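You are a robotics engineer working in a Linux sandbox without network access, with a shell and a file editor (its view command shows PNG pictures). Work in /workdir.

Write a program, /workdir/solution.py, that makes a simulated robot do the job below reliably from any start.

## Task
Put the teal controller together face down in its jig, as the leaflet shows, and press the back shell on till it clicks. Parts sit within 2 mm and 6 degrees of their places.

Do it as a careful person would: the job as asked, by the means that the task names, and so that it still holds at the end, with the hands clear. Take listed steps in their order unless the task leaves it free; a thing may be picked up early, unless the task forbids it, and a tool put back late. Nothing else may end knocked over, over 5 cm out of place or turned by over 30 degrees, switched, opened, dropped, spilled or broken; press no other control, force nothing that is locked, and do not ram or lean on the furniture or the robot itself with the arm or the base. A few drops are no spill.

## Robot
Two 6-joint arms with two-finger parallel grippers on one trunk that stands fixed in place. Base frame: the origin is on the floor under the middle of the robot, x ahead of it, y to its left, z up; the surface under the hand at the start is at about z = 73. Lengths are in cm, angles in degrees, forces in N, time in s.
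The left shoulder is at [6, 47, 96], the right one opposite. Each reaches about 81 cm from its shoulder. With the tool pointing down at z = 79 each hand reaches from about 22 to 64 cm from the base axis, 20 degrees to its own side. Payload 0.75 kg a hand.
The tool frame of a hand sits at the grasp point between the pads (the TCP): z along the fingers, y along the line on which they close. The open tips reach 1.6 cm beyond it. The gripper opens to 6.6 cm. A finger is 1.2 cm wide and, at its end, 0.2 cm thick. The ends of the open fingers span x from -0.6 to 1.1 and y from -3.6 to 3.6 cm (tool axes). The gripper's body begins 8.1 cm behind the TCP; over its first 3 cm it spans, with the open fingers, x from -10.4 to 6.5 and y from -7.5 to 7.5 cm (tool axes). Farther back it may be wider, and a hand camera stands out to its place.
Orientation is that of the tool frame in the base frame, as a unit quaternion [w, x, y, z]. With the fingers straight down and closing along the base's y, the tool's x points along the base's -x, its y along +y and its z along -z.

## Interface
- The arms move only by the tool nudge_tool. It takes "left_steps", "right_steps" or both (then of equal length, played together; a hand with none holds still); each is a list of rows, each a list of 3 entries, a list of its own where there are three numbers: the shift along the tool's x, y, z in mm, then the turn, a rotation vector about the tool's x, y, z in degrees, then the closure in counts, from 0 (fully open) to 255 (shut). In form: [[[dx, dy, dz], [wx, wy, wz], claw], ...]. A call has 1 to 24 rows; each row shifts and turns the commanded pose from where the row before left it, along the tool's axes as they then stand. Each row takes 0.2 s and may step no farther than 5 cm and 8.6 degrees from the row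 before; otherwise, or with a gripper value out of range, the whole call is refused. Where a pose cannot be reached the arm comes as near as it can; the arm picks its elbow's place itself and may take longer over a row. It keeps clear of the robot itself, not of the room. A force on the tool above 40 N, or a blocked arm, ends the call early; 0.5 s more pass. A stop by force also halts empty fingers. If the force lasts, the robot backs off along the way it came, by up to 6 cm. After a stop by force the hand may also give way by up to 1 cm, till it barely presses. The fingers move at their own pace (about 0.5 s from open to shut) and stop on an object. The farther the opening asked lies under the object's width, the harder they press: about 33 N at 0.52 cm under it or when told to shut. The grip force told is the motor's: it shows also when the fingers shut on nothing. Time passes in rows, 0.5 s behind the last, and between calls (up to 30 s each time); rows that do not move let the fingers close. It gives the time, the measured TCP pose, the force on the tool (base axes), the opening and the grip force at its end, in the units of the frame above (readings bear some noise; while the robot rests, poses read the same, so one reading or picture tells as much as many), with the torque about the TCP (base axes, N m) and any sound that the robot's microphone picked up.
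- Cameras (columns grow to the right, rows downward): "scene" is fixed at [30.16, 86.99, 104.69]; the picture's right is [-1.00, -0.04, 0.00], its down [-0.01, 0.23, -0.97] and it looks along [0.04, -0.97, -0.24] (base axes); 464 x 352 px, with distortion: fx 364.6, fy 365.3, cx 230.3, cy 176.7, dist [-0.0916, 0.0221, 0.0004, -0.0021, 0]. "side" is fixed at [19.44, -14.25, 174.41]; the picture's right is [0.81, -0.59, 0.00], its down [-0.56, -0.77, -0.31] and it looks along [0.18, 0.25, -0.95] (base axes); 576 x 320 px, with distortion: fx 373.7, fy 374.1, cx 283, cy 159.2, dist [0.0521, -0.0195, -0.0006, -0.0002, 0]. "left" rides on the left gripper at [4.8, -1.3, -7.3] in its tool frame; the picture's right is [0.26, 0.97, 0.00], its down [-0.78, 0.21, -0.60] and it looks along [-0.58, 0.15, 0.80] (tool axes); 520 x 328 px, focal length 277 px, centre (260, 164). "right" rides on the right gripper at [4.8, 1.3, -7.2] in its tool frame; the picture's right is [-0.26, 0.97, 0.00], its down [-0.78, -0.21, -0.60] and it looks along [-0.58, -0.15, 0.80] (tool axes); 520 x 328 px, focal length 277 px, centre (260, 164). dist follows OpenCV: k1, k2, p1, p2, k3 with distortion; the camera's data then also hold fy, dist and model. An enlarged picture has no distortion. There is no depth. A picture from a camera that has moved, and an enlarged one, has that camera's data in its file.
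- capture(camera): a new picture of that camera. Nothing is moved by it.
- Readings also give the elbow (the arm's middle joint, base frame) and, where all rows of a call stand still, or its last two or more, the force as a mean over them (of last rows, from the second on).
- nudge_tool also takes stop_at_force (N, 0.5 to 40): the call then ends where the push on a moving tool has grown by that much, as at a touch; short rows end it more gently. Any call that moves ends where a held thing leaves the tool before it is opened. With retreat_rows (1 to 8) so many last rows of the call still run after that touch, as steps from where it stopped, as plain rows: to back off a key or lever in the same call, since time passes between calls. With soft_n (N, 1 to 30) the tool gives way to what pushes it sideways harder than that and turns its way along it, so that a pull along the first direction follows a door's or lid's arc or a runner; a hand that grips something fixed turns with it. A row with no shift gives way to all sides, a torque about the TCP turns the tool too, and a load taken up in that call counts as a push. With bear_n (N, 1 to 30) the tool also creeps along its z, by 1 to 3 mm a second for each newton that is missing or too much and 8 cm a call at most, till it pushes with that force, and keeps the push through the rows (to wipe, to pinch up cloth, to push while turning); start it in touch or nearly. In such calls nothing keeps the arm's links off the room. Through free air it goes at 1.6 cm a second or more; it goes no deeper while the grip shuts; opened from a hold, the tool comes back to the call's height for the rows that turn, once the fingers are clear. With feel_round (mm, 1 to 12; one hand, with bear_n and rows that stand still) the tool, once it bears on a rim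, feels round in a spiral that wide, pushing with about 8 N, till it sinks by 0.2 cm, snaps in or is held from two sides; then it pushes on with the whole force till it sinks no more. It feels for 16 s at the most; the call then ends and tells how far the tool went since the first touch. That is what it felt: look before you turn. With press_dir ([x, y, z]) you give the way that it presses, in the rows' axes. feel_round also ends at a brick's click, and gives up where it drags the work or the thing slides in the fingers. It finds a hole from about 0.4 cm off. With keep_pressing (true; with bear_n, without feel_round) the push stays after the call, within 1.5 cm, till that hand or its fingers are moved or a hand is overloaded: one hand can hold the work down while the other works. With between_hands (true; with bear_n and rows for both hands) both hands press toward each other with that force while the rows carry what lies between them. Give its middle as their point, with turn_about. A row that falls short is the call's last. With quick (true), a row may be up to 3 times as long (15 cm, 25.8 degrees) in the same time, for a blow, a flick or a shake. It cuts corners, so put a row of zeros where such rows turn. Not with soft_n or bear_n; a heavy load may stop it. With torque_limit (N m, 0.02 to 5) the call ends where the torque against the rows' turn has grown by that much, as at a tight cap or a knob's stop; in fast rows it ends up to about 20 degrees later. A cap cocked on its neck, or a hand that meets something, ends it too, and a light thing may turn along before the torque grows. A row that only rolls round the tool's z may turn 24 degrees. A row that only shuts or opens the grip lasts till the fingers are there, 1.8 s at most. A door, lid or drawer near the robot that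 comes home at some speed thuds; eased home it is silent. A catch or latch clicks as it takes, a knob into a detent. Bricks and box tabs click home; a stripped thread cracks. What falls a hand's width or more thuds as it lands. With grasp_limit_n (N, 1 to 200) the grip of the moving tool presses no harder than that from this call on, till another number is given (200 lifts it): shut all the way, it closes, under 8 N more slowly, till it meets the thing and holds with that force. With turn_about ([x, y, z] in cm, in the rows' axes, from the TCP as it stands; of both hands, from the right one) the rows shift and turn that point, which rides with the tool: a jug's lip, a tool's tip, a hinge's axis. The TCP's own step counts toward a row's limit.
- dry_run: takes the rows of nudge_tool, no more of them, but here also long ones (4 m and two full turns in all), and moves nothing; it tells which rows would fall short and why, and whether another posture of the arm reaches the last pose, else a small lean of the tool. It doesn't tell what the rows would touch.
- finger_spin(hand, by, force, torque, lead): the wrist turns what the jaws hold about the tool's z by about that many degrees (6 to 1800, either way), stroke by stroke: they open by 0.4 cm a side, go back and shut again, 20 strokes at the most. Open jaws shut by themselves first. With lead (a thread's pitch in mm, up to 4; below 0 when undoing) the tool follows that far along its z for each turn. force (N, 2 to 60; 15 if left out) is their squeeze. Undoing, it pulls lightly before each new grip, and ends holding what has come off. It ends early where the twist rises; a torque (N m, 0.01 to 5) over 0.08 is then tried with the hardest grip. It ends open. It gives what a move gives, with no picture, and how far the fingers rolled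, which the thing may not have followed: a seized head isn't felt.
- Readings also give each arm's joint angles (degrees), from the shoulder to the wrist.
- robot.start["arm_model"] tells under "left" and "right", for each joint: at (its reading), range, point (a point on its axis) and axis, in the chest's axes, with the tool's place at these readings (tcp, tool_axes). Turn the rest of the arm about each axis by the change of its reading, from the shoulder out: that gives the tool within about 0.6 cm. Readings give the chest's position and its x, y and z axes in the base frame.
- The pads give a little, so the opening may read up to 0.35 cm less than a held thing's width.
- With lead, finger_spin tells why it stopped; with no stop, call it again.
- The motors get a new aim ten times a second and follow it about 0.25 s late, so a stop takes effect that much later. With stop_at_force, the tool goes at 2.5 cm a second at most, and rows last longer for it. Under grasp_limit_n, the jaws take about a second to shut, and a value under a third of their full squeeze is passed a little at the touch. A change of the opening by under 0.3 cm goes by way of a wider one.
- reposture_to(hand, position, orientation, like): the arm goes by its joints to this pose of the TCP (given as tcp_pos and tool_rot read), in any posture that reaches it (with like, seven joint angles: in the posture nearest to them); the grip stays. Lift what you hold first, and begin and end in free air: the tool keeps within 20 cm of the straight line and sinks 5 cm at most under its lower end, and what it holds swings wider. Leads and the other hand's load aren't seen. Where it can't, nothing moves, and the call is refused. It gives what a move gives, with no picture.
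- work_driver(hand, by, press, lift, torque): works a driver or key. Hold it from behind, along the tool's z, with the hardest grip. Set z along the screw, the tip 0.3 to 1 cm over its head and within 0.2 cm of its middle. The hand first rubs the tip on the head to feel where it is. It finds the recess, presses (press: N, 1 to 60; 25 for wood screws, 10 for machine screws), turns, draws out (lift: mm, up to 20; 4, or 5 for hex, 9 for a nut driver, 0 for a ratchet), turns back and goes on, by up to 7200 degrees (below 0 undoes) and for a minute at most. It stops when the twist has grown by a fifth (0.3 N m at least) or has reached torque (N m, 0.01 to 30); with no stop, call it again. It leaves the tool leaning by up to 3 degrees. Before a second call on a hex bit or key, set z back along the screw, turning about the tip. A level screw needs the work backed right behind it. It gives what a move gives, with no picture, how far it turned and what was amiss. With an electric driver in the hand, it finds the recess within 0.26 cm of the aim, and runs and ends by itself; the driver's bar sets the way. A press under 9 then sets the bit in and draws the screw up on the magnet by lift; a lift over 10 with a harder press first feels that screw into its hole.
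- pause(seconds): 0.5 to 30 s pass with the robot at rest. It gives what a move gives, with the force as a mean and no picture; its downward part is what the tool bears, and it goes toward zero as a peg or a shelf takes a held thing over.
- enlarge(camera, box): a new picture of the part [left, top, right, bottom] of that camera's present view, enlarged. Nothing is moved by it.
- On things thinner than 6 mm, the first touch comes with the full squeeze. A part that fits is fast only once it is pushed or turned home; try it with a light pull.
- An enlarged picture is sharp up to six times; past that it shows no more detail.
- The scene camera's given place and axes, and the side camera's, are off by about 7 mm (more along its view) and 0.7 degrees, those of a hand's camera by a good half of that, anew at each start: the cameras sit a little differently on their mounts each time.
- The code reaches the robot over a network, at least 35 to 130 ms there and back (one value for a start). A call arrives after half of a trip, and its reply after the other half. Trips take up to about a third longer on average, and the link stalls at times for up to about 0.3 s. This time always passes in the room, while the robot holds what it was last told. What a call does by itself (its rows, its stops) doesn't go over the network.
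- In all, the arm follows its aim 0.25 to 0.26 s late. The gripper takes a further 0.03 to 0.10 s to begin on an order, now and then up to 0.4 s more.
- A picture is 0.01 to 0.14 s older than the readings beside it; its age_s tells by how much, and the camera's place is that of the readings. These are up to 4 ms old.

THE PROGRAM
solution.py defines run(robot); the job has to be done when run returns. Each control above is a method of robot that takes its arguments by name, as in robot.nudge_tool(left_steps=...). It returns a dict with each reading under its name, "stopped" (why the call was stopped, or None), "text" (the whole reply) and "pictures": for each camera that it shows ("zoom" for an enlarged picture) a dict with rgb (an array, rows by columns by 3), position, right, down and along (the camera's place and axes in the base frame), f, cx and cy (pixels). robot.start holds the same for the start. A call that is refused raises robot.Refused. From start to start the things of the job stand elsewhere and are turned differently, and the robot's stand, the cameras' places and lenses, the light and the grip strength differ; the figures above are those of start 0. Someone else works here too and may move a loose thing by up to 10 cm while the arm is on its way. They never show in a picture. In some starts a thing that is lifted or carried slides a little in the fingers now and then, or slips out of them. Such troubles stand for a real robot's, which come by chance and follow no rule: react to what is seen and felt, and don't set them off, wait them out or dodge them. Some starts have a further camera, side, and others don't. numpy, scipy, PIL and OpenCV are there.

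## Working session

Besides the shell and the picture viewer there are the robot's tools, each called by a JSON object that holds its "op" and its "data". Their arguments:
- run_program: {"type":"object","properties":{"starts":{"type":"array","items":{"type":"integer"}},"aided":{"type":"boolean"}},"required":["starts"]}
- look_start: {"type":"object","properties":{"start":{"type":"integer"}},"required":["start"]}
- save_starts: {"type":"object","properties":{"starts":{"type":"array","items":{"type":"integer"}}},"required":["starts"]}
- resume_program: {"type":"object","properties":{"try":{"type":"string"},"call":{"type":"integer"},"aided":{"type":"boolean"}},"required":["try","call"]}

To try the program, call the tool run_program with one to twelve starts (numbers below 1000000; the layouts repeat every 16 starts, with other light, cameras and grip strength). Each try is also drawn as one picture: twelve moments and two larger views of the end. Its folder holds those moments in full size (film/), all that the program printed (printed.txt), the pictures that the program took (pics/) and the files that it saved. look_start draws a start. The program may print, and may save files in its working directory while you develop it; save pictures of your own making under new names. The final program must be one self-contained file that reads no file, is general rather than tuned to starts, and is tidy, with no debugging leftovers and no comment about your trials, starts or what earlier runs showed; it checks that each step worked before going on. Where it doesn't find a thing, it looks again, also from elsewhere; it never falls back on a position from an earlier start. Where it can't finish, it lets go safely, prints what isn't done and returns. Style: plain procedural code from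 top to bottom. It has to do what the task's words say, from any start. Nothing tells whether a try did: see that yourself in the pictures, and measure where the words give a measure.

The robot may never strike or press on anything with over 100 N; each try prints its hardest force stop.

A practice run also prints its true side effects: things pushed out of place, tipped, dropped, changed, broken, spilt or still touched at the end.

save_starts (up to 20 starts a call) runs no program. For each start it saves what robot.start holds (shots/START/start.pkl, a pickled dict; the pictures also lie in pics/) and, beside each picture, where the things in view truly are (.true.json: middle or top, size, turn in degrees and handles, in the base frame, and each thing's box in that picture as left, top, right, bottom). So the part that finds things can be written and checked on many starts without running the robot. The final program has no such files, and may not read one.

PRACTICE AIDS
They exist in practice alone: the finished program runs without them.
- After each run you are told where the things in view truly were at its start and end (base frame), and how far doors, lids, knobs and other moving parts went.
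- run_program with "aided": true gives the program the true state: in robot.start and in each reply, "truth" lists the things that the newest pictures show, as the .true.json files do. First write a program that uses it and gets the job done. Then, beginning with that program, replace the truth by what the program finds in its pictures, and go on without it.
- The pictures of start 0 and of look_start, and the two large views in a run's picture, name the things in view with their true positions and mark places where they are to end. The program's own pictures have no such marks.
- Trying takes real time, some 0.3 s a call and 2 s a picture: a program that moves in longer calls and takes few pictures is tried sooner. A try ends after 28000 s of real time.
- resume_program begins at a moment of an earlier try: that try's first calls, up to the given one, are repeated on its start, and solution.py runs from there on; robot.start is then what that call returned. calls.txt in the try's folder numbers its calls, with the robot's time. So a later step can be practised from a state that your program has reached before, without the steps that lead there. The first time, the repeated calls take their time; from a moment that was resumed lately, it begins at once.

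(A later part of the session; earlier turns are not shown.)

```bash
cd /workdir && cat src/e_find.py
```

```text
# ---------------------------------------------------------------- finding things

STATIONS = ((28, 8, 19), (31, 32, 16), (34, 21, 10), (41, 33, 4), (39, 8, 5), (45, 8, -10), (50, 30, -12))
FIELD = np.array([48, 0, 74.5])
LEAFLET_WIDTH = 42


def corners(name, T, margin=0):
    a, b, height = MODEL[name]["size"]
    return apply(T, np.r_[at(box(0, 0, a + margin, b + margin), 0), at(box(0, 0, a + margin, b + margin), height)])


def centre(name, T):
    return apply(T, [0, 0, MODEL[name]["size"][2] / 2])


def turned(name, T, by=180, step=None):
    """The pose T turned about the upright through the thing's middle, by up to so many degrees either way."""
    m, c = MODEL[name], centre(name, T)
    by = min(by, (m["period"] if tilt_of(T) % 170 < 10 else 360) / 2)
    angles = np.linspace(-by, by, 2 * int(np.ceil(by / (step or min(15, 30 / m["size"][0])))) + 1)
    return [pose(c, (0, 0, a)) @ pose(-c) @ T for a in angles]


def silhouette(view, T, solids):
    mask = np.zeros((HEIGHT, WIDTH), np.uint8)
    for shape, bottom, top in solids:
        u = pixels(view, apply(T, np.r_[at(shape, bottom), at(shape, top)])) - .5
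        cv2.fillConvexPoly(mask, cv2.convexHull(np.round(u * 8).astype(np.int32)), 1, shift=3)
    return mask > 0


def align_cross(view, T):
    """The key's pose T in the camera's frame, turned till its cross covers what is dark under its disc."""
    poses = [T @ flat(0, 0, 0, angle) for angle in np.arange(-45, 45, 2.5)]
    masks = np.array([silhouette(view, G, [(box(0, 0, 1.2, .4), 0, 1.05), (box(0, 0, .4, 1.2), 0, 1.05)]) for G in poses])
    zone = masks.any(0) & ~masks.all(0) & ~silhouette(view, T, [(circle(0, 0, 1.5), 1.05, 1.2)]) & (view["free"] > 0)
    if zone.sum() < 300:
        return T
    light, masks = np.log(view["image"].max(2)[zone] + 12), masks[:, zone]
    return poses[(masks @ (light - light.mean()) / (masks.std(1) + 1e-3)).argmin()]


def recognise(view, name, hypotheses, reach, covers=()):
    """Looks for the thing in a view. hypotheses: (guessed poses, slack of the fit, handicap).

    Returns what was found, the best first: dicts of quality, pose and the details of the fit.
    """
    m, cam = MODEL[name], camera(view)
    cell = .16 if m["size"][0] > 3 or reach > 4 else .08
    middle = apply(hypotheses[0][0][0], [0, 0, m["face"]])
    top, found = top_view([view], middle, [reach + norm(m["size"]) + 1.5] * 2, cell), []
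    for guesses, slack, handicap in hypotheses:
        starts = [T for _, T in scan(top, m, guesses, (reach, reach), keep=1 if handicap else 3)]
        for guess in starts + [guesses[len(guesses) // 2]] * (not handicap):
            T = fit(view, m, inv(cam) @ guess, slack, cell * 1.5, covers)[0]
            if name == "key" and tilt_of(guess) < 45 and slack[5] > 5:
                T = align_cross(view, T)
            T, seen, share, information = fit(view, m, T, slack, .06, covers)
            paint = paint_match(view, m, T, covers)
            skin = apply(cam @ T, m["skin"][::7])
            sunk = (min(ROOM["ground"][cells_of(skin)].min(), MAT_TOP) - skin[:, 2].min()) * (name != "jig")
            quality = seen + .15 * np.clip(paint, 0, .6) - handicap - max(.45 - share, 0) - .2 * max(sunk - .3, 0)
            found.append(dict(quality=quality, pose=cam @ T, seen=seen, paint=paint, share=share, information=information))
    return sorted(found, key=lambda f: -f["quality"])


def glance(robot, hand, name, hypotheses, reach, least=.72, points=None):
    """Takes a close picture of where the thing is thought to be. Returns what was found there, or None."""
    guesses = hypotheses[0][0]
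    view = snap(robot, hand, corners(name, guesses[len(guesses) // 2], reach * .7) if points is None else points)
    if ARM[hand]["load"] not in (None, name):
        hide_load(view)
    covers = [] if name in ("jig", ARM[hand]["load"]) else [("jig", inv(camera(view)) @ PLACE["jig"])]
    found = recognise(view, name, hypotheses, reach, covers)
    if not found or found[0]["quality"] < least:
        return None
    best = dict(found[0], view=view)
    if name in RINGS:       # glare and shadow may take a button's colour away, but they give it no other
        plain = all(paint_match(view, MODEL[other], inv(camera(view)) @ best["pose"]) < .3 for other in RINGS if other not in (name, "white"))
        suits = plain if name == "white" else best["paint"] > 0 or plain and best["seen"] > .78 and STATUS[name] != "lost"
    else:
        suits = best["paint"] > 0 or best["seen"] > .78
    return best if suits or name == ARM[hand]["load"] else None


def stations(robot, hand):
    """Takes the hand over its half of the table, halting at each station."""
    make_room(robot, hand)
    s = 1 if hand == "left" else -1
    for x, y, lean in STATIONS:
        travel(robot, hand, flat(x, s * y, 98, -s * 15) @ DOWN @ pose(v=(0, lean, 0)), claw=0)
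        yield snap(robot, hand)


def fit_mount(hand, views):
    """Finds how the camera sits from the fingers, which alone stay dark in all views."""
    view = dict(views[0], image=np.max([v["image"] for v in views], 0), free=np.ones((HEIGHT, WIDTH), np.uint8))
    m, slack = fingers_model(np.median([v["opening"] for v in views])), [.5, .5, .5, .5, .5, .5]
    fits = [fit(view, m, pose(shift) @ inv(nominal_mount(hand)), slack, .2)
            for shift in itertools.product((-.6, -.2, .2, .6), (-.6, -.2, .2, .6), (-.4, .4))]
    T, _, _, information = max(fits, key=lambda f: f[1])
    note_sighting(view, None, T, information)


def find_mat(views):
    """Lays the ground from the views and balances their colours on the mat's grey."""
    top = top_view(views, FIELD - [0, 0, 1.2], (38, 66), .4)
    mat = scan(top, MAT, [flat(FIELD[0], 0, MAT_TOP, yaw) for yaw in np.arange(-100, -79, 1.5)], (14, 24))[0][1]
    xs = np.arange(-45, 45, .5)
    j, i = ((apply(mat, [[x, y, 0] for x in xs for y in (19, 20, 21)])[:, :2] - top["corner"]) / top["cell"]).astype(int).T
    wood = top["maps"][8 + COLOURS.index("wood")]
    wood = wood[np.clip(i, 0, wood.shape[0] - 1), np.clip(j, 0, wood.shape[1] - 1)].reshape(-1, 3).mean(1)
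    width = int(LEAFLET_WIDTH / .5)
    first = np.convolve(wood, np.ones(width), "valid").argmin()
    lay_ground(mat, (xs[first] - 2, xs[first + width - 1] + 2))
    P = apply(mat, [[x, y, 0] for x in range(-32, 33, 2) for y in range(-12, 13, 2)])
    for hand in {view["hand"] for view in views}:
        greys = []
        for view in [v for v in views if v["hand"] == hand]:
            C = apply(inv(camera(view)), P)
            j, i = pixels(view, C[in_sight(view, C, ())]).astype(int).T
            greys += list(view["image"][i, j] + 1)
        tint = np.median(greys / np.mean(greys, 1, keepdims=True), 0)
        ARM[hand]["balance"] = (1 / tint).astype(np.float32)


def sight_jig(robot, hand, count=6):
    """Looks at the jig from postures that differ as much as they can, calibrating after each."""
    make_room(robot, hand)
    visited, slack = [], [2, 2, 2, 4, 4, 5]
    for _ in range(count + 3):
        tools, q, cost = viewpoints(hand, centre("jig", PLACE["jig"]), (24, 30, 40, 50), (5, 20, 35, 50))
        far = norm(tools[:, :3, 3] - PLACE["jig"][:3, 3], axis=1)
        cost = cost + far / 5 + abs((tools[:, :3, 0] @ PLACE["jig"][:3, 0])) * 2 + np.maximum(40 - q[:, 4], 0) / 3
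        if visited:
            cost -= np.min([norm((q - v) * [2, 1, 1, 1, 1.5, .4], axis=1) for v in visited], 0) / 12
        else:
            cost += norm(q - ARM[hand]["q"], axis=1) / 40
        travel(robot, hand, tools[cost.argmin()])
        visited.append(ARM[hand]["q"])
        known = sum(s[0] == hand and s[2] is not None for s in SIGHTINGS)
        found = None
        for reach, spin in ((2.5, 8), (12, 90))[known < 1:]:
            found = found or glance(robot, hand, "jig", [(turned("jig", PLACE["jig"], spin), slack, 0)], reach, least=.62)
        if found:
            note_landmark("jig", found)
            calibrate(3)
            PLACE["jig"] = SPOTS[SIGHTINGS[-1][2]][0]
            if known + 1 >= count:
                return True
    return False


def note_landmark(name, found):
    """Notes a sighting; the thing gets a new spot if it isn't where it was seen before."""
    view, T = found["view"], found["pose"]
    known = sum(s[0] == view["hand"] and s[2] is not None for s in SIGHTINGS)
    earlier = [k for k, spot in enumerate(SPOTS) if spot[2] == name]
    if earlier:
        T = nearest_twin(name, T, SPOTS[earlier[-1]][0])
    if not earlier or norm((T - SPOTS[earlier[-1]][0])[:2, 3]) > max(1.5, 10 / (1 + known)):
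        SPOTS.append([T, MAT_TOP + .9 * (name in ("sheet", "board")), name])
        earlier = [len(SPOTS) - 1]
    change = adjoint(inv(found["pose"]) @ T)
    note_sighting(view, earlier[-1], inv(camera(view)) @ T, change.T @ found["information"] @ change)


def survey(robot):
    """Calibrates both arms and finds where everything lies."""
    lay_ground(flat(43, 0, MAT_TOP, -90))
    ROOM["margin"] = 7
    views = []
    for hand in HANDS:
        views += stations(robot, hand)
        fit_mount(hand, views[-len(STATIONS):])
    calibrate()
    find_mat(views)
    guesses = turned("jig", flat(*FIELD[:2], MAT_TOP, -90), step=5)
    PLACE["jig"] = max((f for hand in HANDS for f in scan(top_view([v for v in views if v["hand"] == hand], FIELD, (32, 50), .3),
                                                          MODEL["jig"], guesses, (20, 38))), key=lambda f: f[0])[1]
    if not all([sight_jig(robot, hand) for hand in HANDS[::-1]]):
        return False
    find_mat(views)
    middle = np.r_[ROOM["mat"][:2, 3], FIELD[2]]
    top, taken = top_view(views, middle, (29, 49), .2), []
    for name, m in MODEL.items():
        guess = flat(*middle[:2], MAT_TOP + .9 * (name in ("sheet", "board")), -90)
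        found = scan(top, m, turned(name, guess), (18.5, 38.5), taken)
        taken += [(name, T) for _, T in found]
        PLACE.setdefault(name, found[0][1] if found else guess)
        STATUS[name] = "loose" if found else "lost"
    PLACE["jig"] = min(twins("jig", PLACE["jig"]), key=lambda T: T[1, 0])
    ROOM["margin"] = 1.2
    return True


def levelled(name, T):
    x, y, z = apply(T, [0, 0, MODEL[name]["face"]])
    return flat(x, y, z - MODEL[name]["face"], yaw_of(T))


def ways_to_lie(name, T):
    """Hypotheses for a thing that may lie anyhow with its middle about where it is in T."""
    c, own = centre(name, T), pose((0, 0, -MODEL[name]["size"][2] / 2))
    ways = [(turned(name, pose(c) @ own), [.5, .5, .8, 3, 3, 10], 0)]
    yaws, spin = (0, 90, 180, 270), 45
    if name in RINGS:
        tips = [(0, tilt, 0) for tilt in (25, 50, 82, 180)]
    elif is_small(name):
        tips = [(25, 0, 0), (0, 25, 0)] + ([(17, 17, 0), (180, 0, 0)] if name == "key" else [(-25, 0, 0), (0, -25, 0)])
        tips += [(90, 0, 0)] * (name == "motor")
    else:
        tips, spin = [(0, 0, 0), (18, 0, 0), (-18, 0, 0), (0, 8, 0), (0, -8, 0)], 15
        yaws = yaw_of(T) + np.arange(0, MODEL[name]["period"], 180)
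    for tip, yaw in itertools.product(tips, yaws):
        ways.append((turned(name, flat(*c, yaw) @ pose(v=tip) @ own, spin), [.5, .5, .8, 15, 15, 15], .03))
    return ways


def examine(robot, hand, name, T, reach=1.5, least=.7):
    """Looks closely for a loose thing near the pose T and notes how it lies. Returns whether it is there."""
    slack = [.5, .5, .5, 2, 2, 8] if tilt_of(T) < 5 else [.5, .5, .5, 10, 10, 10]
    found = glance(robot, hand, name, [(turned(name, T, 45 if name == "key" else 12), slack, 0)], reach)
    if not found or found["quality"] < .84 and name != "jig":
        found = glance(robot, hand, name, ways_to_lie(name, found["pose"] if found else T), reach, .7) or found
    if found and found["quality"] > least:
        T = levelled(name, found["pose"]) if is_small(name) and tilt_of(found["pose"]) < 7 else found["pose"]
        PLACE[name], STATUS[name] = nearest_twin(name, T, PLACE[name]), "loose"
        return True
    return False


def look_aslant(robot, hand, point, avoid=()):
    """Takes the hand to where the point shows from close by and from the side, away from the eyes in avoid."""
    tools, q, cost = viewpoints(hand, point, (20, 24, 30), (35, 45), .15)
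    eyes = (tools @ mount(hand))[:, :3, 3]
    cost = cost + norm(eyes - point, axis=1) / 4 + norm(q - ARM[hand]["q"], axis=1) / 20
    for eye in avoid:
        cost = cost + np.maximum(14 - norm(eyes - eye, axis=1), 0)
    travel(robot, hand, tools[cost.argmin()], claw=0)


def look_from_afar(robot, hand, point, avoid=()):
    """Takes the hand to where the point and its surroundings show, away from the eyes in avoid. Returns the view."""
    make_room(robot, hand)
    tools, q, cost = viewpoints(hand, point, (26, 34, 44), (5, 20, 35, 50))
    eyes = (tools @ mount(hand))[:, :3, 3]
    cost = cost + norm(eyes - point, axis=1) / 6 + norm((eyes - point)[:, :2], axis=1) / 8 + norm(q - ARM[hand]["q"], axis=1) / 40
    for eye in avoid:
        cost = cost + np.maximum(16 - norm(eyes - eye, axis=1), 0)
    travel(robot, hand, tools[cost.argmin()], claw=0)
    return snap(robot, hand)


def free_hand_for(point):
    return min(HANDS, key=lambda hand: norm(point - SHOULDER[hand]) + 999 * bool(ARM[hand]["load"]))


def grounded(name, T, eye):
    """The pose T, slid along the line of sight till the thing rests on what is under it."""
    heights = obstacles(name)[0]
    for _ in range(3):
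        skin, ray = apply(T, MODEL[name]["skin"]), centre(name, T) - eye
        T = pose(ray * (np.median(heights[cells_of(skin)]) - skin[:, 2].min()) / ray[2]) @ T
    return T


def search(robot, name):
    """Looks for a thing that isn't where it was: from two sides nearby, then over the whole table."""
    m, eyes = MODEL[name], []
    STATUS[name] = "lost"
    for attempt in range(3):
        middle, reach = np.r_[PLACE[name][:2, 3], MAT_TOP + m["face"]], np.array([13, 13])
        hand = free_hand_for(middle)
        if attempt < 2:
            views = [look_from_afar(robot, hand, middle, eyes)]
            eyes.append(camera(views[0])[:3, 3])
        else:
            views = [view for hand in HANDS if not ARM[hand]["load"] for view in stations(robot, hand)]
            middle[:2], reach = ROOM["mat"][:2, 3], np.array([22, 44])
        top = top_view(views, middle, reach + 10, .16 if attempt < 2 else .2)
        taken = [(other, T) for other, T in PLACE.items() if STATUS[other] != "lost" and is_small(name) and is_small(other)]
        for _, T in scan(top, m, turned(name, flat(*middle[:2], MAT_TOP)), reach, taken, 3):
            T = grounded(name, T, top["eye"])
            log("candidate", name, T[:3, 3])
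            if attempt == 2:
                hand = free_hand_for(T[:3, 3])
                look_from_afar(robot, hand, T[:3, 3])
            if examine(robot, hand, name, T, least=.82 - .05 * attempt):
                return True
    return False
```

```bash
cd /workdir && cat src/d_plan.py
```

```text
# ---------------------------------------------------------------- planning

FITTED = {"jig": np.eye(4)}     # pose on the jig of each part that is in; the jig's model takes them up
ROOM = {}       # the mat's pose, the height map of all that stands fixed and the margin kept from it
ORIGIN, GRID, SPAN = np.array([0., -75]), 10, (1500, 1000)
DOWN = pose(v=(0, 180, 0))
HOVER = 3.5
PINCH, TIP = (.33, 0, 1.35), (.35, 0, 1.6)      # points between the fingers, in the tool's frame


def grips(width, level, lowest, depth, squeeze, azimuths=(0, 180), spots=((0, 0),), leans=range(-20, 46, 5), best=15, extra=0, fits=True):
    """Tool poses in a thing's frame that pinch it at the height level, leaning about the closing line.

    depth: how far up the finger it is pinched; lowest: the fingertips stay above that; best: the favoured lean;
    extra: added to their cost; fits: the thing can be put into its seat with them, not only carried.
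    """
    found = []
    for azimuth, (x, y), lean in itertools.product(azimuths, spots, leans):
        up = depth if abs(lean) > 50 else min(depth, (level - lowest - .5 * abs(np.sin(lean * RAD))) / np.cos(lean * RAD))
        T = flat(x, y, level, azimuth) @ DOWN @ pose(v=(0, lean, 0)) @ pose((.07 * up - .35, 0, up - 1.6))
        cost = ((lean - best) / (20 if lean > best else 16)) ** 2 + .3 * (abs(x) + abs(y) > 0) + extra
        found.append(dict(pose=T, width=width, squeeze=squeeze, cost=cost, fits=fits))
    return found


def button_grips():
    return (grips(1.4, 1.125, .3, .25, 25, (0,), leans=range(-50, 51, 5), best=10)
            + grips(1.4, 1.125, 0, .25, 25, (0,), leans=range(60, 121, 10), best=80, fits=False)
            + grips(1.4, 1.125, 0, .25, 25, (0,), leans=range(-120, -59, 10), best=-80, fits=False)
            + grips(1.1, .35, 0, .25, 25, (0,), leans=(135, 140, 145, 215, 220, 225), best=180, fits=False))


def jig_grips():
    """Grips on the jig's posts that keep the fingers off a shell in it."""
    found = grips(1.38, 1.45, .8, .4, 30, (90, 270), itertools.product((-4.1, 4.1), (-3.65, 3.65)))
    found += grips(1.38, 1.45, .8, .4, 30, spots=((-7.75, 0), (7.75, 0)))
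    return [g for g in found if not (abs(apply(g["pose"], finger_points(2))) < (7.05, 2.95, 2.5)).all(1).any()]


STEEP, ANY = (-45, -35, -25, 50, 55, 60), range(-60, 61, 10)
GRIPS = {"jig": jig_grips(),
         "front": grips(5.8, .65, .2, .25, 20, spots=((0, 0), (-2, 0), (2, 0))),
         "back": grips(5.8, .55, .15, .25, 20, (0,), ((0, 0), (-2, 0), (2, 0))),
         "sheet": grips(4.4, .08, -.22, .26, 14, spots=((0, 0), (-1.2, 0), (1.2, 0))) + grips(4.4, .08, .03, .3, 14, extra=8),
         "board": grips(4.8, .08, -.2, .24, 20, spots=((0, 0), (-1.2, 0), (1.2, 0))) + grips(4.8, .08, .03, .24, 20, extra=8)
         + grips(4.1, .4, .18, .2, 25, (90, 270), [(-4, 0)], extra=3) + grips(3.08, .4, .18, .2, 25, (90, 270), [(4.2, 0)], extra=3),
         "battery": grips(2.6, .45, .17, .2, 12) + grips(3.6, .65, .45, .2, 12, (90, 270), extra=6)
         + grips(2.6, .55, .17, .2, 12, leans=STEEP, fits=False) + grips(3.6, .55, .17, .2, 12, (90, 270), leans=ANY, fits=False),
         "motor": grips(1.4, .55, .2, .2, 14) + grips(2.6, .8, .5, .2, 14, (90, 270), extra=6)
         + grips(1.4, .65, .2, .2, 14, leans=STEEP, fits=False) + grips(2.6, .55, .2, .2, 14, (90, 270), leans=ANY, fits=False),
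         "key": grips(2.9, 1.125, .3, .28, 25, range(0, 90, 15), leans=range(-30, 6, 5), best=-3)
         + grips(2.9, 1.125, .3, .28, 25, range(0, 90, 15), leans=range(10, 51, 10), best=0, fits=False),
         **{colour: button_grips() for colour in RINGS}}

# part: (what it goes into, its pose there, and the heights above that at which it enters, is surely in and is let go)
SEAT = {"front": ("jig", flat(0, 0, 1.07), .8, .5, .1), "key": ("front", flat(4, 0, -.35), 1.05, .7, .55),
        **{colour: ("front", flat(x, y, -.35), 1.05, .65, .52) for colour, (x, y) in RINGS.items()},
        "sheet": ("front", flat(0, 0, .85), 1.05, .77, .66), "board": ("front", flat(0, 0, 1.2), .7, .42, .42),
        "battery": ("board", flat(-4, 0, .16), .4, .15, .08), "motor": ("board", flat(4.2, 0, .16), .4, .15, .08),
        "back": ("front", flat(0, 0, 1.1), .4, .2, .2)}


def cells_of(P):
    j, i = np.moveaxis(((P[..., :2] - ORIGIN) * GRID).astype(int), -1, 0)
    return np.clip(i, 0, SPAN[0] - 1), np.clip(j, 0, SPAN[1] - 1)


def lay_ground(mat, leaflet=(-60, 60)):
    """The table, the mat, the robot's platform and, as a slope behind the mat between two of its x, the leaflet."""
    X, Y = np.meshgrid(*[ORIGIN[k] + np.arange(SPAN[1 - k]) / GRID for k in (0, 1)])
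    x, y, _ = np.moveaxis(apply(inv(mat), np.dstack([X, Y, X])), -1, 0)
    slope = np.clip((y - 16.5) * 1.45, 0, 27) * ((x > leaflet[0]) & (x < leaflet[1]) | (y > 22))
    ground = np.where((abs(x) < 36) & (abs(y) < 16), MAT_TOP, TABLE_TOP + slope)
    ROOM.update(mat=mat, ground=np.where(X < 17, 88, ground).astype(np.float32))


def obstacles(without=None, also=()):
    """Height maps of all but one thing, widened by 0.1, 0.4 and 1.5 cm. also: (name, pose) of things to come."""
    H = ROOM["ground"].copy()
    for name, T in (*PLACE.items(), *also):
        if name not in (without, ARM["left"]["load"], ARM["right"]["load"]) and STATUS.get(name) != "lost":
            P = apply(T, MODEL[name]["skin"])
            np.maximum.at(H, cells_of(P), P[:, 2].astype(np.float32))
    return [cv2.dilate(H, np.ones((n, n))) for n in (3, 9, 31)]


BODY = np.array([[x, y, z] for x, z in ((6.5, -6.5), (6.5, -9), (2, -5.5), (-2, -5.5), (-4, -8.1), (-7, -9.5), (-10.4, -10.8), (-10.4, -14))
                 for y in np.linspace(-7.5, 7.5, 7)] + list(itertools.product((-4, 4), (-4, 4), (-14, -18, -22))))


def clearance(tools, points, heights, margins=0):
    """Least height of the tool's points over a height map, for each tool pose."""
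    P = points @ np.swapaxes(tools[..., :3, :3], -1, -2) + tools[..., None, :3, 3]
    return (P[..., 2] - heights[cells_of(P)] - margins).min(-1)


def finger_clearance(tools, openings, heights):
    """The same for the fingers, less a margin that grows from their tips up, where no camera guides them."""
    points = np.vstack([finger_points(min(opening, FULL_OPEN)) for opening in openings])
    return clearance(tools, points, heights, np.maximum(-.35 * points[:, 2], 0))


def strain(hand, tools):
    """How awkward the tool poses are for the arm; infinite where it can't take them."""
    q = joints_for(hand, tools)
    margin = np.minimum(q - LOW, HIGH - q)
    cost = (np.maximum(50 - q[..., 2], 0) / 11) ** 2 + (np.maximum(q[..., 2] - 125, 0) / 10) ** 2
    cost += (np.maximum(15 - margin, 0) ** 2 / 100 + np.maximum(6 - margin, 0) ** 2 / 2).sum(-1)
    return np.where((margin > 0).all(-1), cost, np.inf)


def twins(name, T):
    """The poses in which the thing looks the same as in T."""
    return T[..., None, :, :] @ np.array([flat(0, 0, 0, a) for a in range(0, 360, MODEL[name]["period"] or 15)])


def nearest_twin(name, T, like):
    return min(twins(name, T), key=lambda twin: norm(turn_of(like[:3, :3].T @ twin[:3, :3])))


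def cramp(tools, width, maps):
    """How awkward the room makes the tool poses for fingers that hold this width; infinite where they don't fit."""
    tight, loose = (finger_clearance(tools, (width, width + .6), heights) for heights in maps[:2])
    clear = (tight > 0) & (clearance(tools, BODY, maps[2]) > .5)
    return (tools[:, 2, 1] / .15) ** 2 + np.where(clear, np.clip(-3 * loose, 0, 1.5), np.inf)


def grip_costs(hand, name, T, choices, maps=None):
    """Cost of having the thing at the pose(s) T in each of the grips, for each of its twins."""
    tools = twins(name, T)[..., None, :, :] @ np.array([g["pose"] for g in choices])
    cost = strain(hand, tools) + strain(hand, raised(tools, HOVER + 1)) / 4
    if maps is not None:
        for width in {g["width"] for g in choices}:
            which = np.isfinite(cost) & [g["width"] == width for g in choices]
            cost[which] += cramp(tools[which], width, maps)
    return cost


def fitting(name):
    return [g for g in GRIPS[name] if g["fits"]]


def least_cost(name, T, choices, maps=None):
    """Cost of the best way of having the thing in a hand at the pose(s) T."""
    own = [g["cost"] for g in choices]
    return np.min([(grip_costs(hand, name, T, choices, maps) + own).min((-2, -1)) for hand in HANDS], 0)


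def best_move(name, start, goal, maps, choices, hands=HANDS):
    """The cheapest way of taking the thing from start to goal in one hand: (cost, hand, grip, start's twin)."""
    moves = []
    for hand in hands:
        take, give = (grip_costs(hand, name, T, choices, maps) for T in (start, goal))
        cost = take + give.min(0) + [g["cost"] for g in choices]
        twin, k = np.unravel_index(cost.argmin(), cost.shape)
        moves.append((cost[twin, k], hand, choices[k], twins(name, start)[twin]))
    return min(moves, key=lambda move: move[0])


def free_mat(name, poses, maps, gap):
    """Which of the level poses leave the thing on the bare mat, with a gap all round."""
    free = cv2.distanceTransform((abs(maps[0] - MAT_TOP) < .05).astype(np.uint8), cv2.DIST_L2, 5) / GRID
    a, b, _ = MODEL[name]["size"]
    spine = at(np.linspace([b - a, 0], [a - b, 0], 5), 0)
    return clearance(poses * [[1], [1], [0], [1]], spine, -free) > b + gap


def resting_places(name, maps, lying):
    """Poses in which the thing could be put down on a free part of the mat, upright or on its side."""
    yaws = range(0, 360 if lying else MODEL[name]["period"] or 1, 15)
    poses = np.array([ROOM["mat"] @ flat(x, y, 0, yaw) for x in range(-32, 33, 2) for y in range(-14, 15) for yaw in yaws])
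    poses = poses[free_mat(name, poses, maps, 1 + lying)]
    poses = np.random.default_rng(0).permutation(poses)[:2500]
    return poses @ pose((0, 0, MODEL[name]["size"][0]), (0, 90, 0)) if lying else poses


def plan_stop(name, start, maps, choices, holder=None, lying=False):
    """The best move from start to a resting place on the way to the seat: (cost, hand, grip, start's twin, place).

    holder: the hand that has the thing already.
    """
    goal, stops = raised(goal_of(name), SEAT[name][4]), resting_places(name, maps, lying)

    def leg(T, choices):
        least = np.full(len(stops), np.inf)
        for hand in HANDS:
            for grip, cost in zip(choices, grip_costs(hand, name, T, choices, maps).min(0)):
                if np.isfinite(cost):
                    least = np.minimum(least, grip_costs(hand, name, stops, [grip]).min((1, 2)) + cost + grip["cost"])
        return least

    onward = np.minimum(leg(goal, fitting(name)), 25 + least_cost(name, stops, fitting(name)[::7]))
    rough = grip_costs(holder, name, stops, choices).min((1, 2)) if holder else leg(start, choices)
    rough = rough + onward + .01 * norm(stops[:, :2, 3] - start[:2, 3], axis=1)
    plans = [(np.inf, None, None, None, None)]
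    for k in np.argsort(rough)[:200]:
        if np.isfinite(rough[k]) and np.isfinite([plan[0] for plan in plans]).sum() < 12:
            first = best_move(name, stops[k] if holder else start, stops[k], maps, choices, [holder] if holder else HANDS)
            second = min(best_move(name, stops[k], goal, maps, fitting(name))[0], 25 + least_cost(name, stops[k], fitting(name), maps))
            plans.append((first[0] + second + (9 if name in ("sheet", "board") else 4), *first[1:], stops[k]))
    best = min(plans, key=lambda plan: plan[0])
    if np.isinf(best[0]) and name in RINGS and not lying:
        return plan_stop(name, start, maps, choices, holder, True)
    return best


def on_ground(name, T):
    """The pose T, raised if it reaches into the ground."""
    skin = apply(T, MODEL[name]["skin"])
    return raised(T, max(np.median(ROOM["ground"][cells_of(skin)]) - skin[:, 2].min(), 0))


def plan_move(name):
    """The part's next move toward its seat: (cost, hand, grip, the pose it is taken at, a resting place or None)."""
    start, goal, maps = on_ground(name, PLACE[name]), raised(goal_of(name), SEAT[name][4]), obstacles(name)
    if distance_to_seat(name) < 1.5 and not is_small(name):     # the fingers pass the jig there as they did when they let go
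        start = raised(start, max(goal[2, 3] + .15 - start[2, 3], 0))
    direct = best_move(name, start, goal, maps, fitting(name)) + (None,)
    return direct if direct[0] <= 6 else min(direct, plan_stop(name, start, maps, GRIPS[name]), key=lambda plan: plan[0])


def seat_in_jig(name):
    """Where the part sits on the jig, or will."""
    return FITTED[name] if name in FITTED else seat_in_jig(SEAT[name][0]) @ SEAT[name][1]


def goal_of(name):
    return PLACE["jig"] @ seat_in_jig(name)


def distance_to_seat(name):
    return norm((PLACE[name] - goal_of(name))[:2, 3])


def hemmed_in(name):
    """Whether the loose part will be much harder to take once the jig is full."""
    now, later = (least_cost(name, on_ground(name, PLACE[name]), GRIPS[name], obstacles(name, also))
                  for also in ((), [("back", goal_of("back"))]))
    return later > now + 3


def handier_place():
    """A pose near the one that the jig was found in from which its seats are much easier to reach, or None."""
    if "home" not in ROOM or norm((PLACE["jig"] - ROOM["left at"])[:2, 3]) > 2:       # someone else has moved it
        ROOM["home"] = ROOM["left at"] = PLACE["jig"]
    now, home = (flat(*T[:2, 3], MAT_TOP, yaw_of(T)) for T in (PLACE["jig"], ROOM["home"]))
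    poses = np.array([now] + [pose((x, y, 0)) @ home @ flat(0, 0, 0, yaw) for x in range(-3, 4) for y in range(-3, 4)
                              for yaw in range(-18, 19, 6) if np.hypot(x, y) < 3.7])
    cost, maps = np.array([norm(twist(inv(now) @ T) * [1, 1, 0, 0, 0, .2]) / 2 for T in poses]), obstacles()
    for name in SEAT:
        if name not in FITTED:
            choices, seat = fitting(name), raised(seat_in_jig(name), SEAT[name][4])
            own = np.array([g["cost"] + cramp(twins(name, PLACE["jig"] @ seat) @ g["pose"], g["width"], maps) for g in choices]).T
            cost += np.minimum(np.min([(grip_costs(hand, name, poses @ seat, choices) + own).min((1, 2)) for hand in HANDS], 0), 25)
    gain = (cost[0] - cost) * (clearance(poses, MODEL["jig"]["skin"][::7] * [1, 1, 0], obstacles("jig")[1]) > -.1)
    log("JIG GAIN", gain.max(), twist(inv(now) @ poses[gain.argmax()]), cost[gain.argmax()])
    return poses[gain.argmax()] if gain.max() > 12 else None


def fingertip_poses(point):
    """Tool poses that have the tip of the shut fingers at the point."""
    return np.array([flat(*point, azimuth) @ DOWN @ pose(v=(0, lean, 0)) @ pose(-np.array(TIP))
                     for azimuth in range(0, 360, 15) for lean in range(-30, 46, 5)])


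def plan_shove(name):
    """How to push a thing to where it is easier to take: (cost, hand, first and last tool pose, its new pose)."""
    T = on_ground(name, PLACE[name])
    maps, with_it = obstacles(name), obstacles()
    skin, middle, upright = apply(T, MODEL[name]["skin"]), centre(name, T), fingertip_poses((0, 0, 0))
    climb = .8 if 10 < tilt_of(T) < 45 else .2      # a thing that leans on a step can be pushed up it
    plans = [(np.inf, None, None, None, None)]
    for angle, length in itertools.product(range(0, 360, 20), (3, 6, 10)):
        way, side, _ = turn([0, 0, angle]).T
        end = flat(*(middle + way * length)[:2], MAT_TOP, yaw_of(T)) if tilt_of(T) < 45 else pose(way * length) @ T
        swept = np.array([pose(way * s) for s in np.arange(1, length)])
        if clearance(swept, skin[::5], maps[0]).min() < -climb or not free_mat(name, flat(*end[:3, 3], yaw_of(T)), maps, .8):
            continue
        strip = skin[abs((skin - middle) @ side) < .5]
        rear = strip[strip @ way < (strip @ way).min() + .3]
        edge = np.r_[(middle + way * ((rear - middle) @ way).min())[:2], rear[:, 2].mean() - .1]
        onward = least_cost(name, end, GRIPS[name], maps) + length / 3
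        for hand, gap in itertools.product(HANDS, (1, 1.8, 2.6)) if np.isfinite(onward) else ():
            first = pose(edge - way * gap) @ upright
            last = pose(way * (gap + length - .6)) @ first
            cost = onward + gap + strain(hand, first) + strain(hand, raised(first, HOVER)) + strain(hand, last) + 10 * (1 + first[:, 2, 2])
            k = np.flatnonzero(np.isfinite(cost))
            for tools, heights in ((first, with_it), (last, maps), (pose(way * (gap + length) / 2) @ first, maps)):
                k = k[(finger_clearance(tools[k], [0], heights[0]) > 0) & (clearance(tools[k], BODY, heights[2]) > .5)]
            plans += [(cost[i], hand, first[i], last[i], end) for i in k]
    return min(plans, key=lambda plan: plan[0])


# ---------------------------------------------------------------- moving

def follow(robot, hand, path, pace=3.0, claw=None):
    """Runs along a path of joint readings, each joint commanded ahead by its friction."""
    arm = ARM[hand]
    if not path:
        raise Mishap
    way = np.tanh(np.diff([arm["q"], *path], axis=0) / .1)
    aims = np.array([arm["q"], *path]) + arm["sag"] + np.r_[way[:1], way] * DRAG
    send(robot, hand, aims, pace, claw)
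    learn_sag(hand, way[-1].round(), .7)


def line(hand, start, end):
    """Joint readings along the straight way between two tool poses, as far as it can be reached."""
    shift, spin = end[:3, 3] - start[:3, 3], turn_of(end[:3, :3] @ start[:3, :3].T)
    count = int(norm(shift) / 2) + 1
    poses = [pose(start[:3, 3] + shift * k / count, spin * k / count) @ pose(v=turn_of(start[:3, :3])) for k in range(1, count + 1)]
    return [q for q in joints_for(hand, np.array(poses)) if q[2] > LOW[2] - 5]


def lift(robot, hand, height, pace=1.0):
    now = tool_at(hand)
    follow(robot, hand, line(hand, now, raised(now, height)) or [ARM[hand]["q"] - [0, height, 0, 0, 0, 0]], pace)


def hand_points(hand):
    """Points of the fingers, the gripper's body and what it holds, in the tool's frame."""
    points = [finger_points(FULL_OPEN), finger_points(1.4), BODY]
    if ARM[hand]["load"]:
        points.append(apply(ARM[hand]["held"], MODEL[ARM[hand]["load"]]["skin"][::23]))
    return np.vstack(points)


def travel(robot, hand, target, claw=None):
    """Goes to a tool pose in free air, as low as is safe."""
    if np.isnan(joints_for(hand, target)).any():
        raise Mishap
    now, heights = tool_at(hand), obstacles()[2]
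    points, ways = hand_points(hand), []
    for rise in (0, 2, 4, 7, 11, 16):
        ends = np.array([raised(now, rise), raised(target, rise)])
        a, b = joints_for(hand, ends)
        if rise == 0 or a[2] > LOW[2] < b[2]:
            shares = np.linspace(0, 1, int(abs(b - a).max() / 4) + 2)
            plain = a + shares[:, None] * (b - a)
            tools = np.array([tool_at(hand, q) for q in plain])
            tools[:, 2, 3] = np.interp(shares, (0, 1), ends[:, 2, 3])
            level = joints_for(hand, tools)
            middle = np.where((level > LOW).all(1, keepdims=True) & (level < HIGH).all(1, keepdims=True), level, plain)
            room = clearance(np.array([tool_at(hand, q) for q in middle]), points, heights).min()
            path = line(hand, now, ends[0]) + list(middle[1:]) + line(hand, ends[1], target) if rise else list(middle[1:])
            ways.append((room, path))
            if room > ROOM["margin"]:
                break
    follow(robot, hand, max(ways, key=lambda way: way[0])[1], 3.0, claw)
    resync(hand)


def set_fingers(robot, hand, opening, **options):
    send(robot, hand, [ARM[hand]["aim"]], claw=claw_for(opening), **options)


def park(robot, hand):
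    spot = flat(28, 40 if hand == "left" else -40, 100) @ DOWN
    if norm(tool_at(hand)[:3, 3] - spot[:3, 3]) > 5:
        travel(robot, hand, spot)


def make_room(robot, hand):
    park(robot, HANDS[hand == "left"])


def viewpoints(hand, point, distances, slants, high=.28):
    """Tool poses from which the point shows clear of the fingers, with their joint readings and their strain.

    high: how far above the picture's middle it shows.
    """
    sight = mount(hand)[:3, :3] @ [0, -high, np.sqrt(1 - high ** 2)]
    upright = pose(v=np.cross(sight, [0, 0, 1]) / norm(sight[:2]) * np.arccos(sight[2]) / RAD) @ pose(-mount(hand)[:3, 3])
    rolls = np.array([DOWN @ flat(0, 0, 0, roll) @ upright for roll in range(0, 360, 30)])
    eyes = np.array([flat(*point, azimuth) @ pose(v=(0, slant, 0)) @ pose((0, 0, distance))
                     for azimuth in range(0, 360, 24) for slant in slants for distance in distances])
    tools = (eyes[:, None] @ rolls).reshape(-1, 4, 4)
    tools = tools[(strain(hand, tools) < 3) & (tools[:, 2, 2] < -.7)]
    tools = tools[clearance(tools, hand_points(hand), obstacles()[2]) > ROOM["margin"] + 1.5]
    if not len(tools):
        raise Mishap
    return tools, joints_for(hand, tools), strain(hand, tools)
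```

```bash
cd /workdir && grep -n "JIG GAIN\|DRAGGED\|jig change\|BLOCKED" runs/045_start82/log.txt | cut -c1-170 | head -50; cat runs/045_start82/printed.txt | tail -5; grep -c "" runs/045_start82/log.txt; cat harness.py | head -120
```

```text
30: 158.6 c67 JIG GAIN 90.97970503825006 [  1.06  -3.45   0.     0.     0.   -18.  ] 9.198476958450545
36: 201.8 c88 DRAGGED [-0.51 -0.08  0.12  0.59  0.27  1.81]
37: 201.8 c88 JIG GAIN 0.9249981178265223 [ 0.51  0.06  0.    0.    0.   -1.81] 7.003009260778797
51: 249.6 c113 JIG GAIN 0.9249981178265223 [ 0.51  0.06  0.    0.    0.   -1.81] 7.003009260778797
64: 277.8 c130 jig change [ 0.13 -0.05 -0.09 -0.54 -0.28  0.27]
105: 353.7 c181 jig change [ 0.05  0.03 -0.02 -0.09 -0.07  0.4 ]
131: 391.4 c214 jig change [-0.05  0.04  0.01  0.01  0.03  0.07]
171: 481.1 c278 jig change [ 0.03 -0.01  0.01 -0.11 -0.12 -0.01]
209: 565.9 c336 jig change [-0.01 -0.01  0.03 -0.29  0.06  0.36]
211: 573.8 c343 BLOCKED [ 0.01 -0.35  1.54 -0.   -1.25  0.06] [ 0.78  0.52 -2.08  0.04 -0.02  0.17]
221: 578.5 c348 jig change [-0.01  0.02  0.    0.01 -0.02  0.12]
271: 734.2 c423 jig change [-0.   -0.01  0.02  0.3  -0.29  0.16]
297: 775.4 c458 jig change [-0.02 -0.01  0.03 -0.09 -0.33 -0.07]
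322: 809.8 c489 jig change [-0.03 -0.05  0.   -0.3  -0.26  0.14]
347: 853.6 c518 jig change [ 0.03 -0.01  0.03 -0.58 -0.09  0.09]
415: 943.4 c601 jig change [ 0.13 -0.14  0.04 -1.15  0.48  0.21]
440: 982.0 c631 jig change [-0.04  0.02 -0.1  -0.67 -0.1  -0.03]
The controller is put together and its back shell has clicked home.
539
# development harness: exec'd after the sources, logs to files
import pickle,time,traceback,os
LOG=open('log.txt','w',buffering=1)
STATE=dict(t=0,n=0,truth={},calls=0,views=[])
TRUE={'controller jig':'jig','front shell':'front','main board':'board','rubber key sheet':'sheet','back shell':'back','pouch battery':'battery','vibration motor':'motor','direction key':'key',
 **{c+' pad button':c for c in RINGS}}
np.set_printoptions(precision=2,suppress=True,linewidth=200)
def log(*a): print('%6.1f c%d'%(STATE['t'],STATE['calls']),*a,file=LOG)
class Spy:
    def __init__(s,r): s.r=r; s.start=r.start; s.Refused=r.Refused; s.see(r.start)
    def see(s,d):
        STATE['t']=d.get('time_s',STATE['t'])
        for t in d.get('truth') or []: STATE['truth'][TRUE.get(t['name'],t['name'])]=t
    def __getattr__(s,k):
        f=getattr(s.r,k)
        def g(**kw):
            d=f(**kw); s.see(d); STATE['calls']+=1
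            if STATE['calls']==1050: raise RuntimeError('dev cap')
            if d.get('stopped'): log('STOPPED',d['stopped'])
            for l in d.get('text','').split('\n'):
                if 'sound' in l.lower() or 'heard' in l or 'click' in l or 'thud' in l: log('SOUND',l)
            STATE['last']=d
            return d
        return g
def draw(view,items):
    im=(255*(np.clip(view['image'],0,255)/255)**.7).astype('u1')[...,::-1].copy()
    for m,T,col in items:
        m=MODEL[m] if isinstance(m,str) else m
        P,_=edge_points(m,inv(T)[:3,3],max(4*norm(T[:3,3])/view['f'],.02))
        for u in pixels(view,apply(T,P)):
            if 0<=u[0]<im.shape[1] and 0<=u[1]<im.shape[0]: im[int(u[1]),int(u[0])]=col
    return im
def slim(v): return {**{k:x for k,x in v.items() if k not in('colours','image','free')},'image':v['image'].astype('u1')}
def true_err(name,T):
    t=STATE['truth'].get(name)
    if not t: return ''
    return 'err %s yaw %.1f tilt(true) %s'%(centre(name,T)[:2]-t['centre'][:2],wrap(yaw_of(T)-t['yaw'],MODEL[name]['period'] or 1e-9),t['tilt'])+' z %.2f'%(T[2,3]-t['foot_top_z'][0])
os.makedirs('o',exist_ok=True)
_recognise=recognise
def recognise(view,name,hypotheses,reach,covers=(),**kw):
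    t=time.time(); f=_recognise(view,name,hypotheses,reach,covers,**kw); n=STATE['n']=STATE['n']+1
    im=draw(view,[(name,inv(camera(view))@x['pose'],(0,255,255)) for x in f[:1]])
    cv2.putText(im,'%d %s %.2f'%(n,name,f[0]['quality'] if f else 0),(3,322),0,.5,(0,255,0),1); cv2.imwrite('o/%03d.jpg'%n,im)
    pickle.dump(dict(view=slim(view),name=name,hyp=hypotheses,reach=reach,covers=covers,kw=kw,cal={h:ARM[h]['cal'] for h in HANDS},bal={h:ARM[h]['balance'] for h in HANDS},fitted=dict(FITTED),held={h:(ARM[h]['load'],ARM[h].get('held')) for h in HANDS},found=f,truth=STATE['truth'].get(name)),open('o/%03d.pkl'%n,'wb'))
    if f: x=f[0]; log('see#%d'%n,name,view['hand'][0],'r%.1f q %.2f seen %.2f paint %.2f share %.2f next %.2f'%(reach,x['quality'],x['seen'],x['paint'],x['share'],f[1]['quality'] if len(f)>1 else 0),x['pose'][:3,3],'yaw %.1f tilt %.1f'%(yaw_of(x['pose']),tilt_of(x['pose'])),'' if ARM[view['hand']]['load'] else true_err(name,x['pose']),'%.1fs'%(time.time()-t))
    else: log('see#%d'%n,name,'nothing')
    return f
_find_mat=find_mat
def find_mat(views):
    t=time.time(); _find_mat(views)
    pickle.dump(dict(views=[slim(v) for v in views],cal={h:ARM[h]['cal'] for h in HANDS},sightings=SIGHTINGS,spots=SPOTS,truth=STATE['truth']),open('survey.pkl','wb'))
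    log('mat',ROOM['mat'][:2,3],yaw_of(ROOM['mat']),STATE['truth'].get('project mat',{}).get('centre'),[ARM[h]['balance'] for h in HANDS],'%.1fs'%(time.time()-t))
_survey=survey
def survey(robot):
    r=_survey(robot)
    for h in HANDS: log('cal',h,ARM[h]['cal'])
    for n,T in PLACE.items(): log('found',n,T[:3,3],'%.0f'%yaw_of(T),true_err(n,T))
    return r
_take=take_readings
def take_readings(reply):
    _take(reply)
    for h in HANDS:
        a=ARM[h]
        if 'aim' in a and abs(a['aim']-a['q']).max()>STATE.get('devlim',3.5) or 'short' in reply.get('text',''):
            log('DEVIATE',h,'aim',a.get('aim'),'q',a['q'],[l for l in reply['text'].split('\n') if 'short' in l])
_follow=follow
def follow(robot,hand,path,*a,**k):
    if STATE.get('paths'): log('path',hand,ARM[hand]['q'],'\n',np.array(path).round(0))
    return _follow(robot,hand,path,*a,**k)

def checkpoint(label):
    log('CHECKPOINT',label)
    pickle.dump(dict(ARM=ARM,STATUS=STATUS,PLACE=PLACE,ROOM=ROOM,FITTED=FITTED,jig=MODEL['jig'],calls=STATE['calls'],label=label),open('cp%d.pkl'%STATE['calls'],'wb'))
def restore(robot,f):
    d=pickle.load(open(f,'rb'))
    for k in ('ARM','PLACE','ROOM','FITTED'): globals()[k].clear(); globals()[k].update(d[k])
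    STATUS.update(d.get('STATUS') or {n:'fitted' if n in FITTED and n!='jig' else 'loose' for n in MODEL})
    for a in ARM.values(): a.setdefault('troubled',False)
    MODEL['jig']=d['jig']; STATE['calls']=d['calls']
_run=run
def run(robot):
    robot=Spy(robot)
    try: (experiment if 'experiment' in globals() else _run)(robot)
    except Exception: log('CRASH',traceback.format_exc()); print('CRASH')
    log('END')

TRACE=[]
def trace(show,*a):
    if show is None: TRACE.append(a); return
    if show:
        for a in TRACE: print('   #',*a,file=LOG)
    TRACE.clear()
def shown(view,m,T,text):
    n=STATE['n']=STATE['n']+1; im=draw(view,[(m,T,(0,255,255))]); cv2.putText(im,'%d seat'%n,(3,322),0,.5,(0,255,0),1); cv2.imwrite('o/%03d.jpg'%n,im)
    pickle.dump(dict(view=slim(view),T=T,fitted=dict(FITTED),cal={h:ARM[h]['cal'] for h in HANDS},held={h:(ARM[h]['load'],ARM[h].get('held')) for h in HANDS}),open('o/%03d.pkl'%n,'wb'))
    log('see#%d'%n,text)

def carry_on(robot):
    globals()['survey']=lambda robot: True
    if len(FITTED)>1: globals()['bring_out']=lambda *a: None
    _run_rest(robot)
def _run_rest(robot):
    undone=assemble(robot); clear_hands(robot); log('RESULT',undone)
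```

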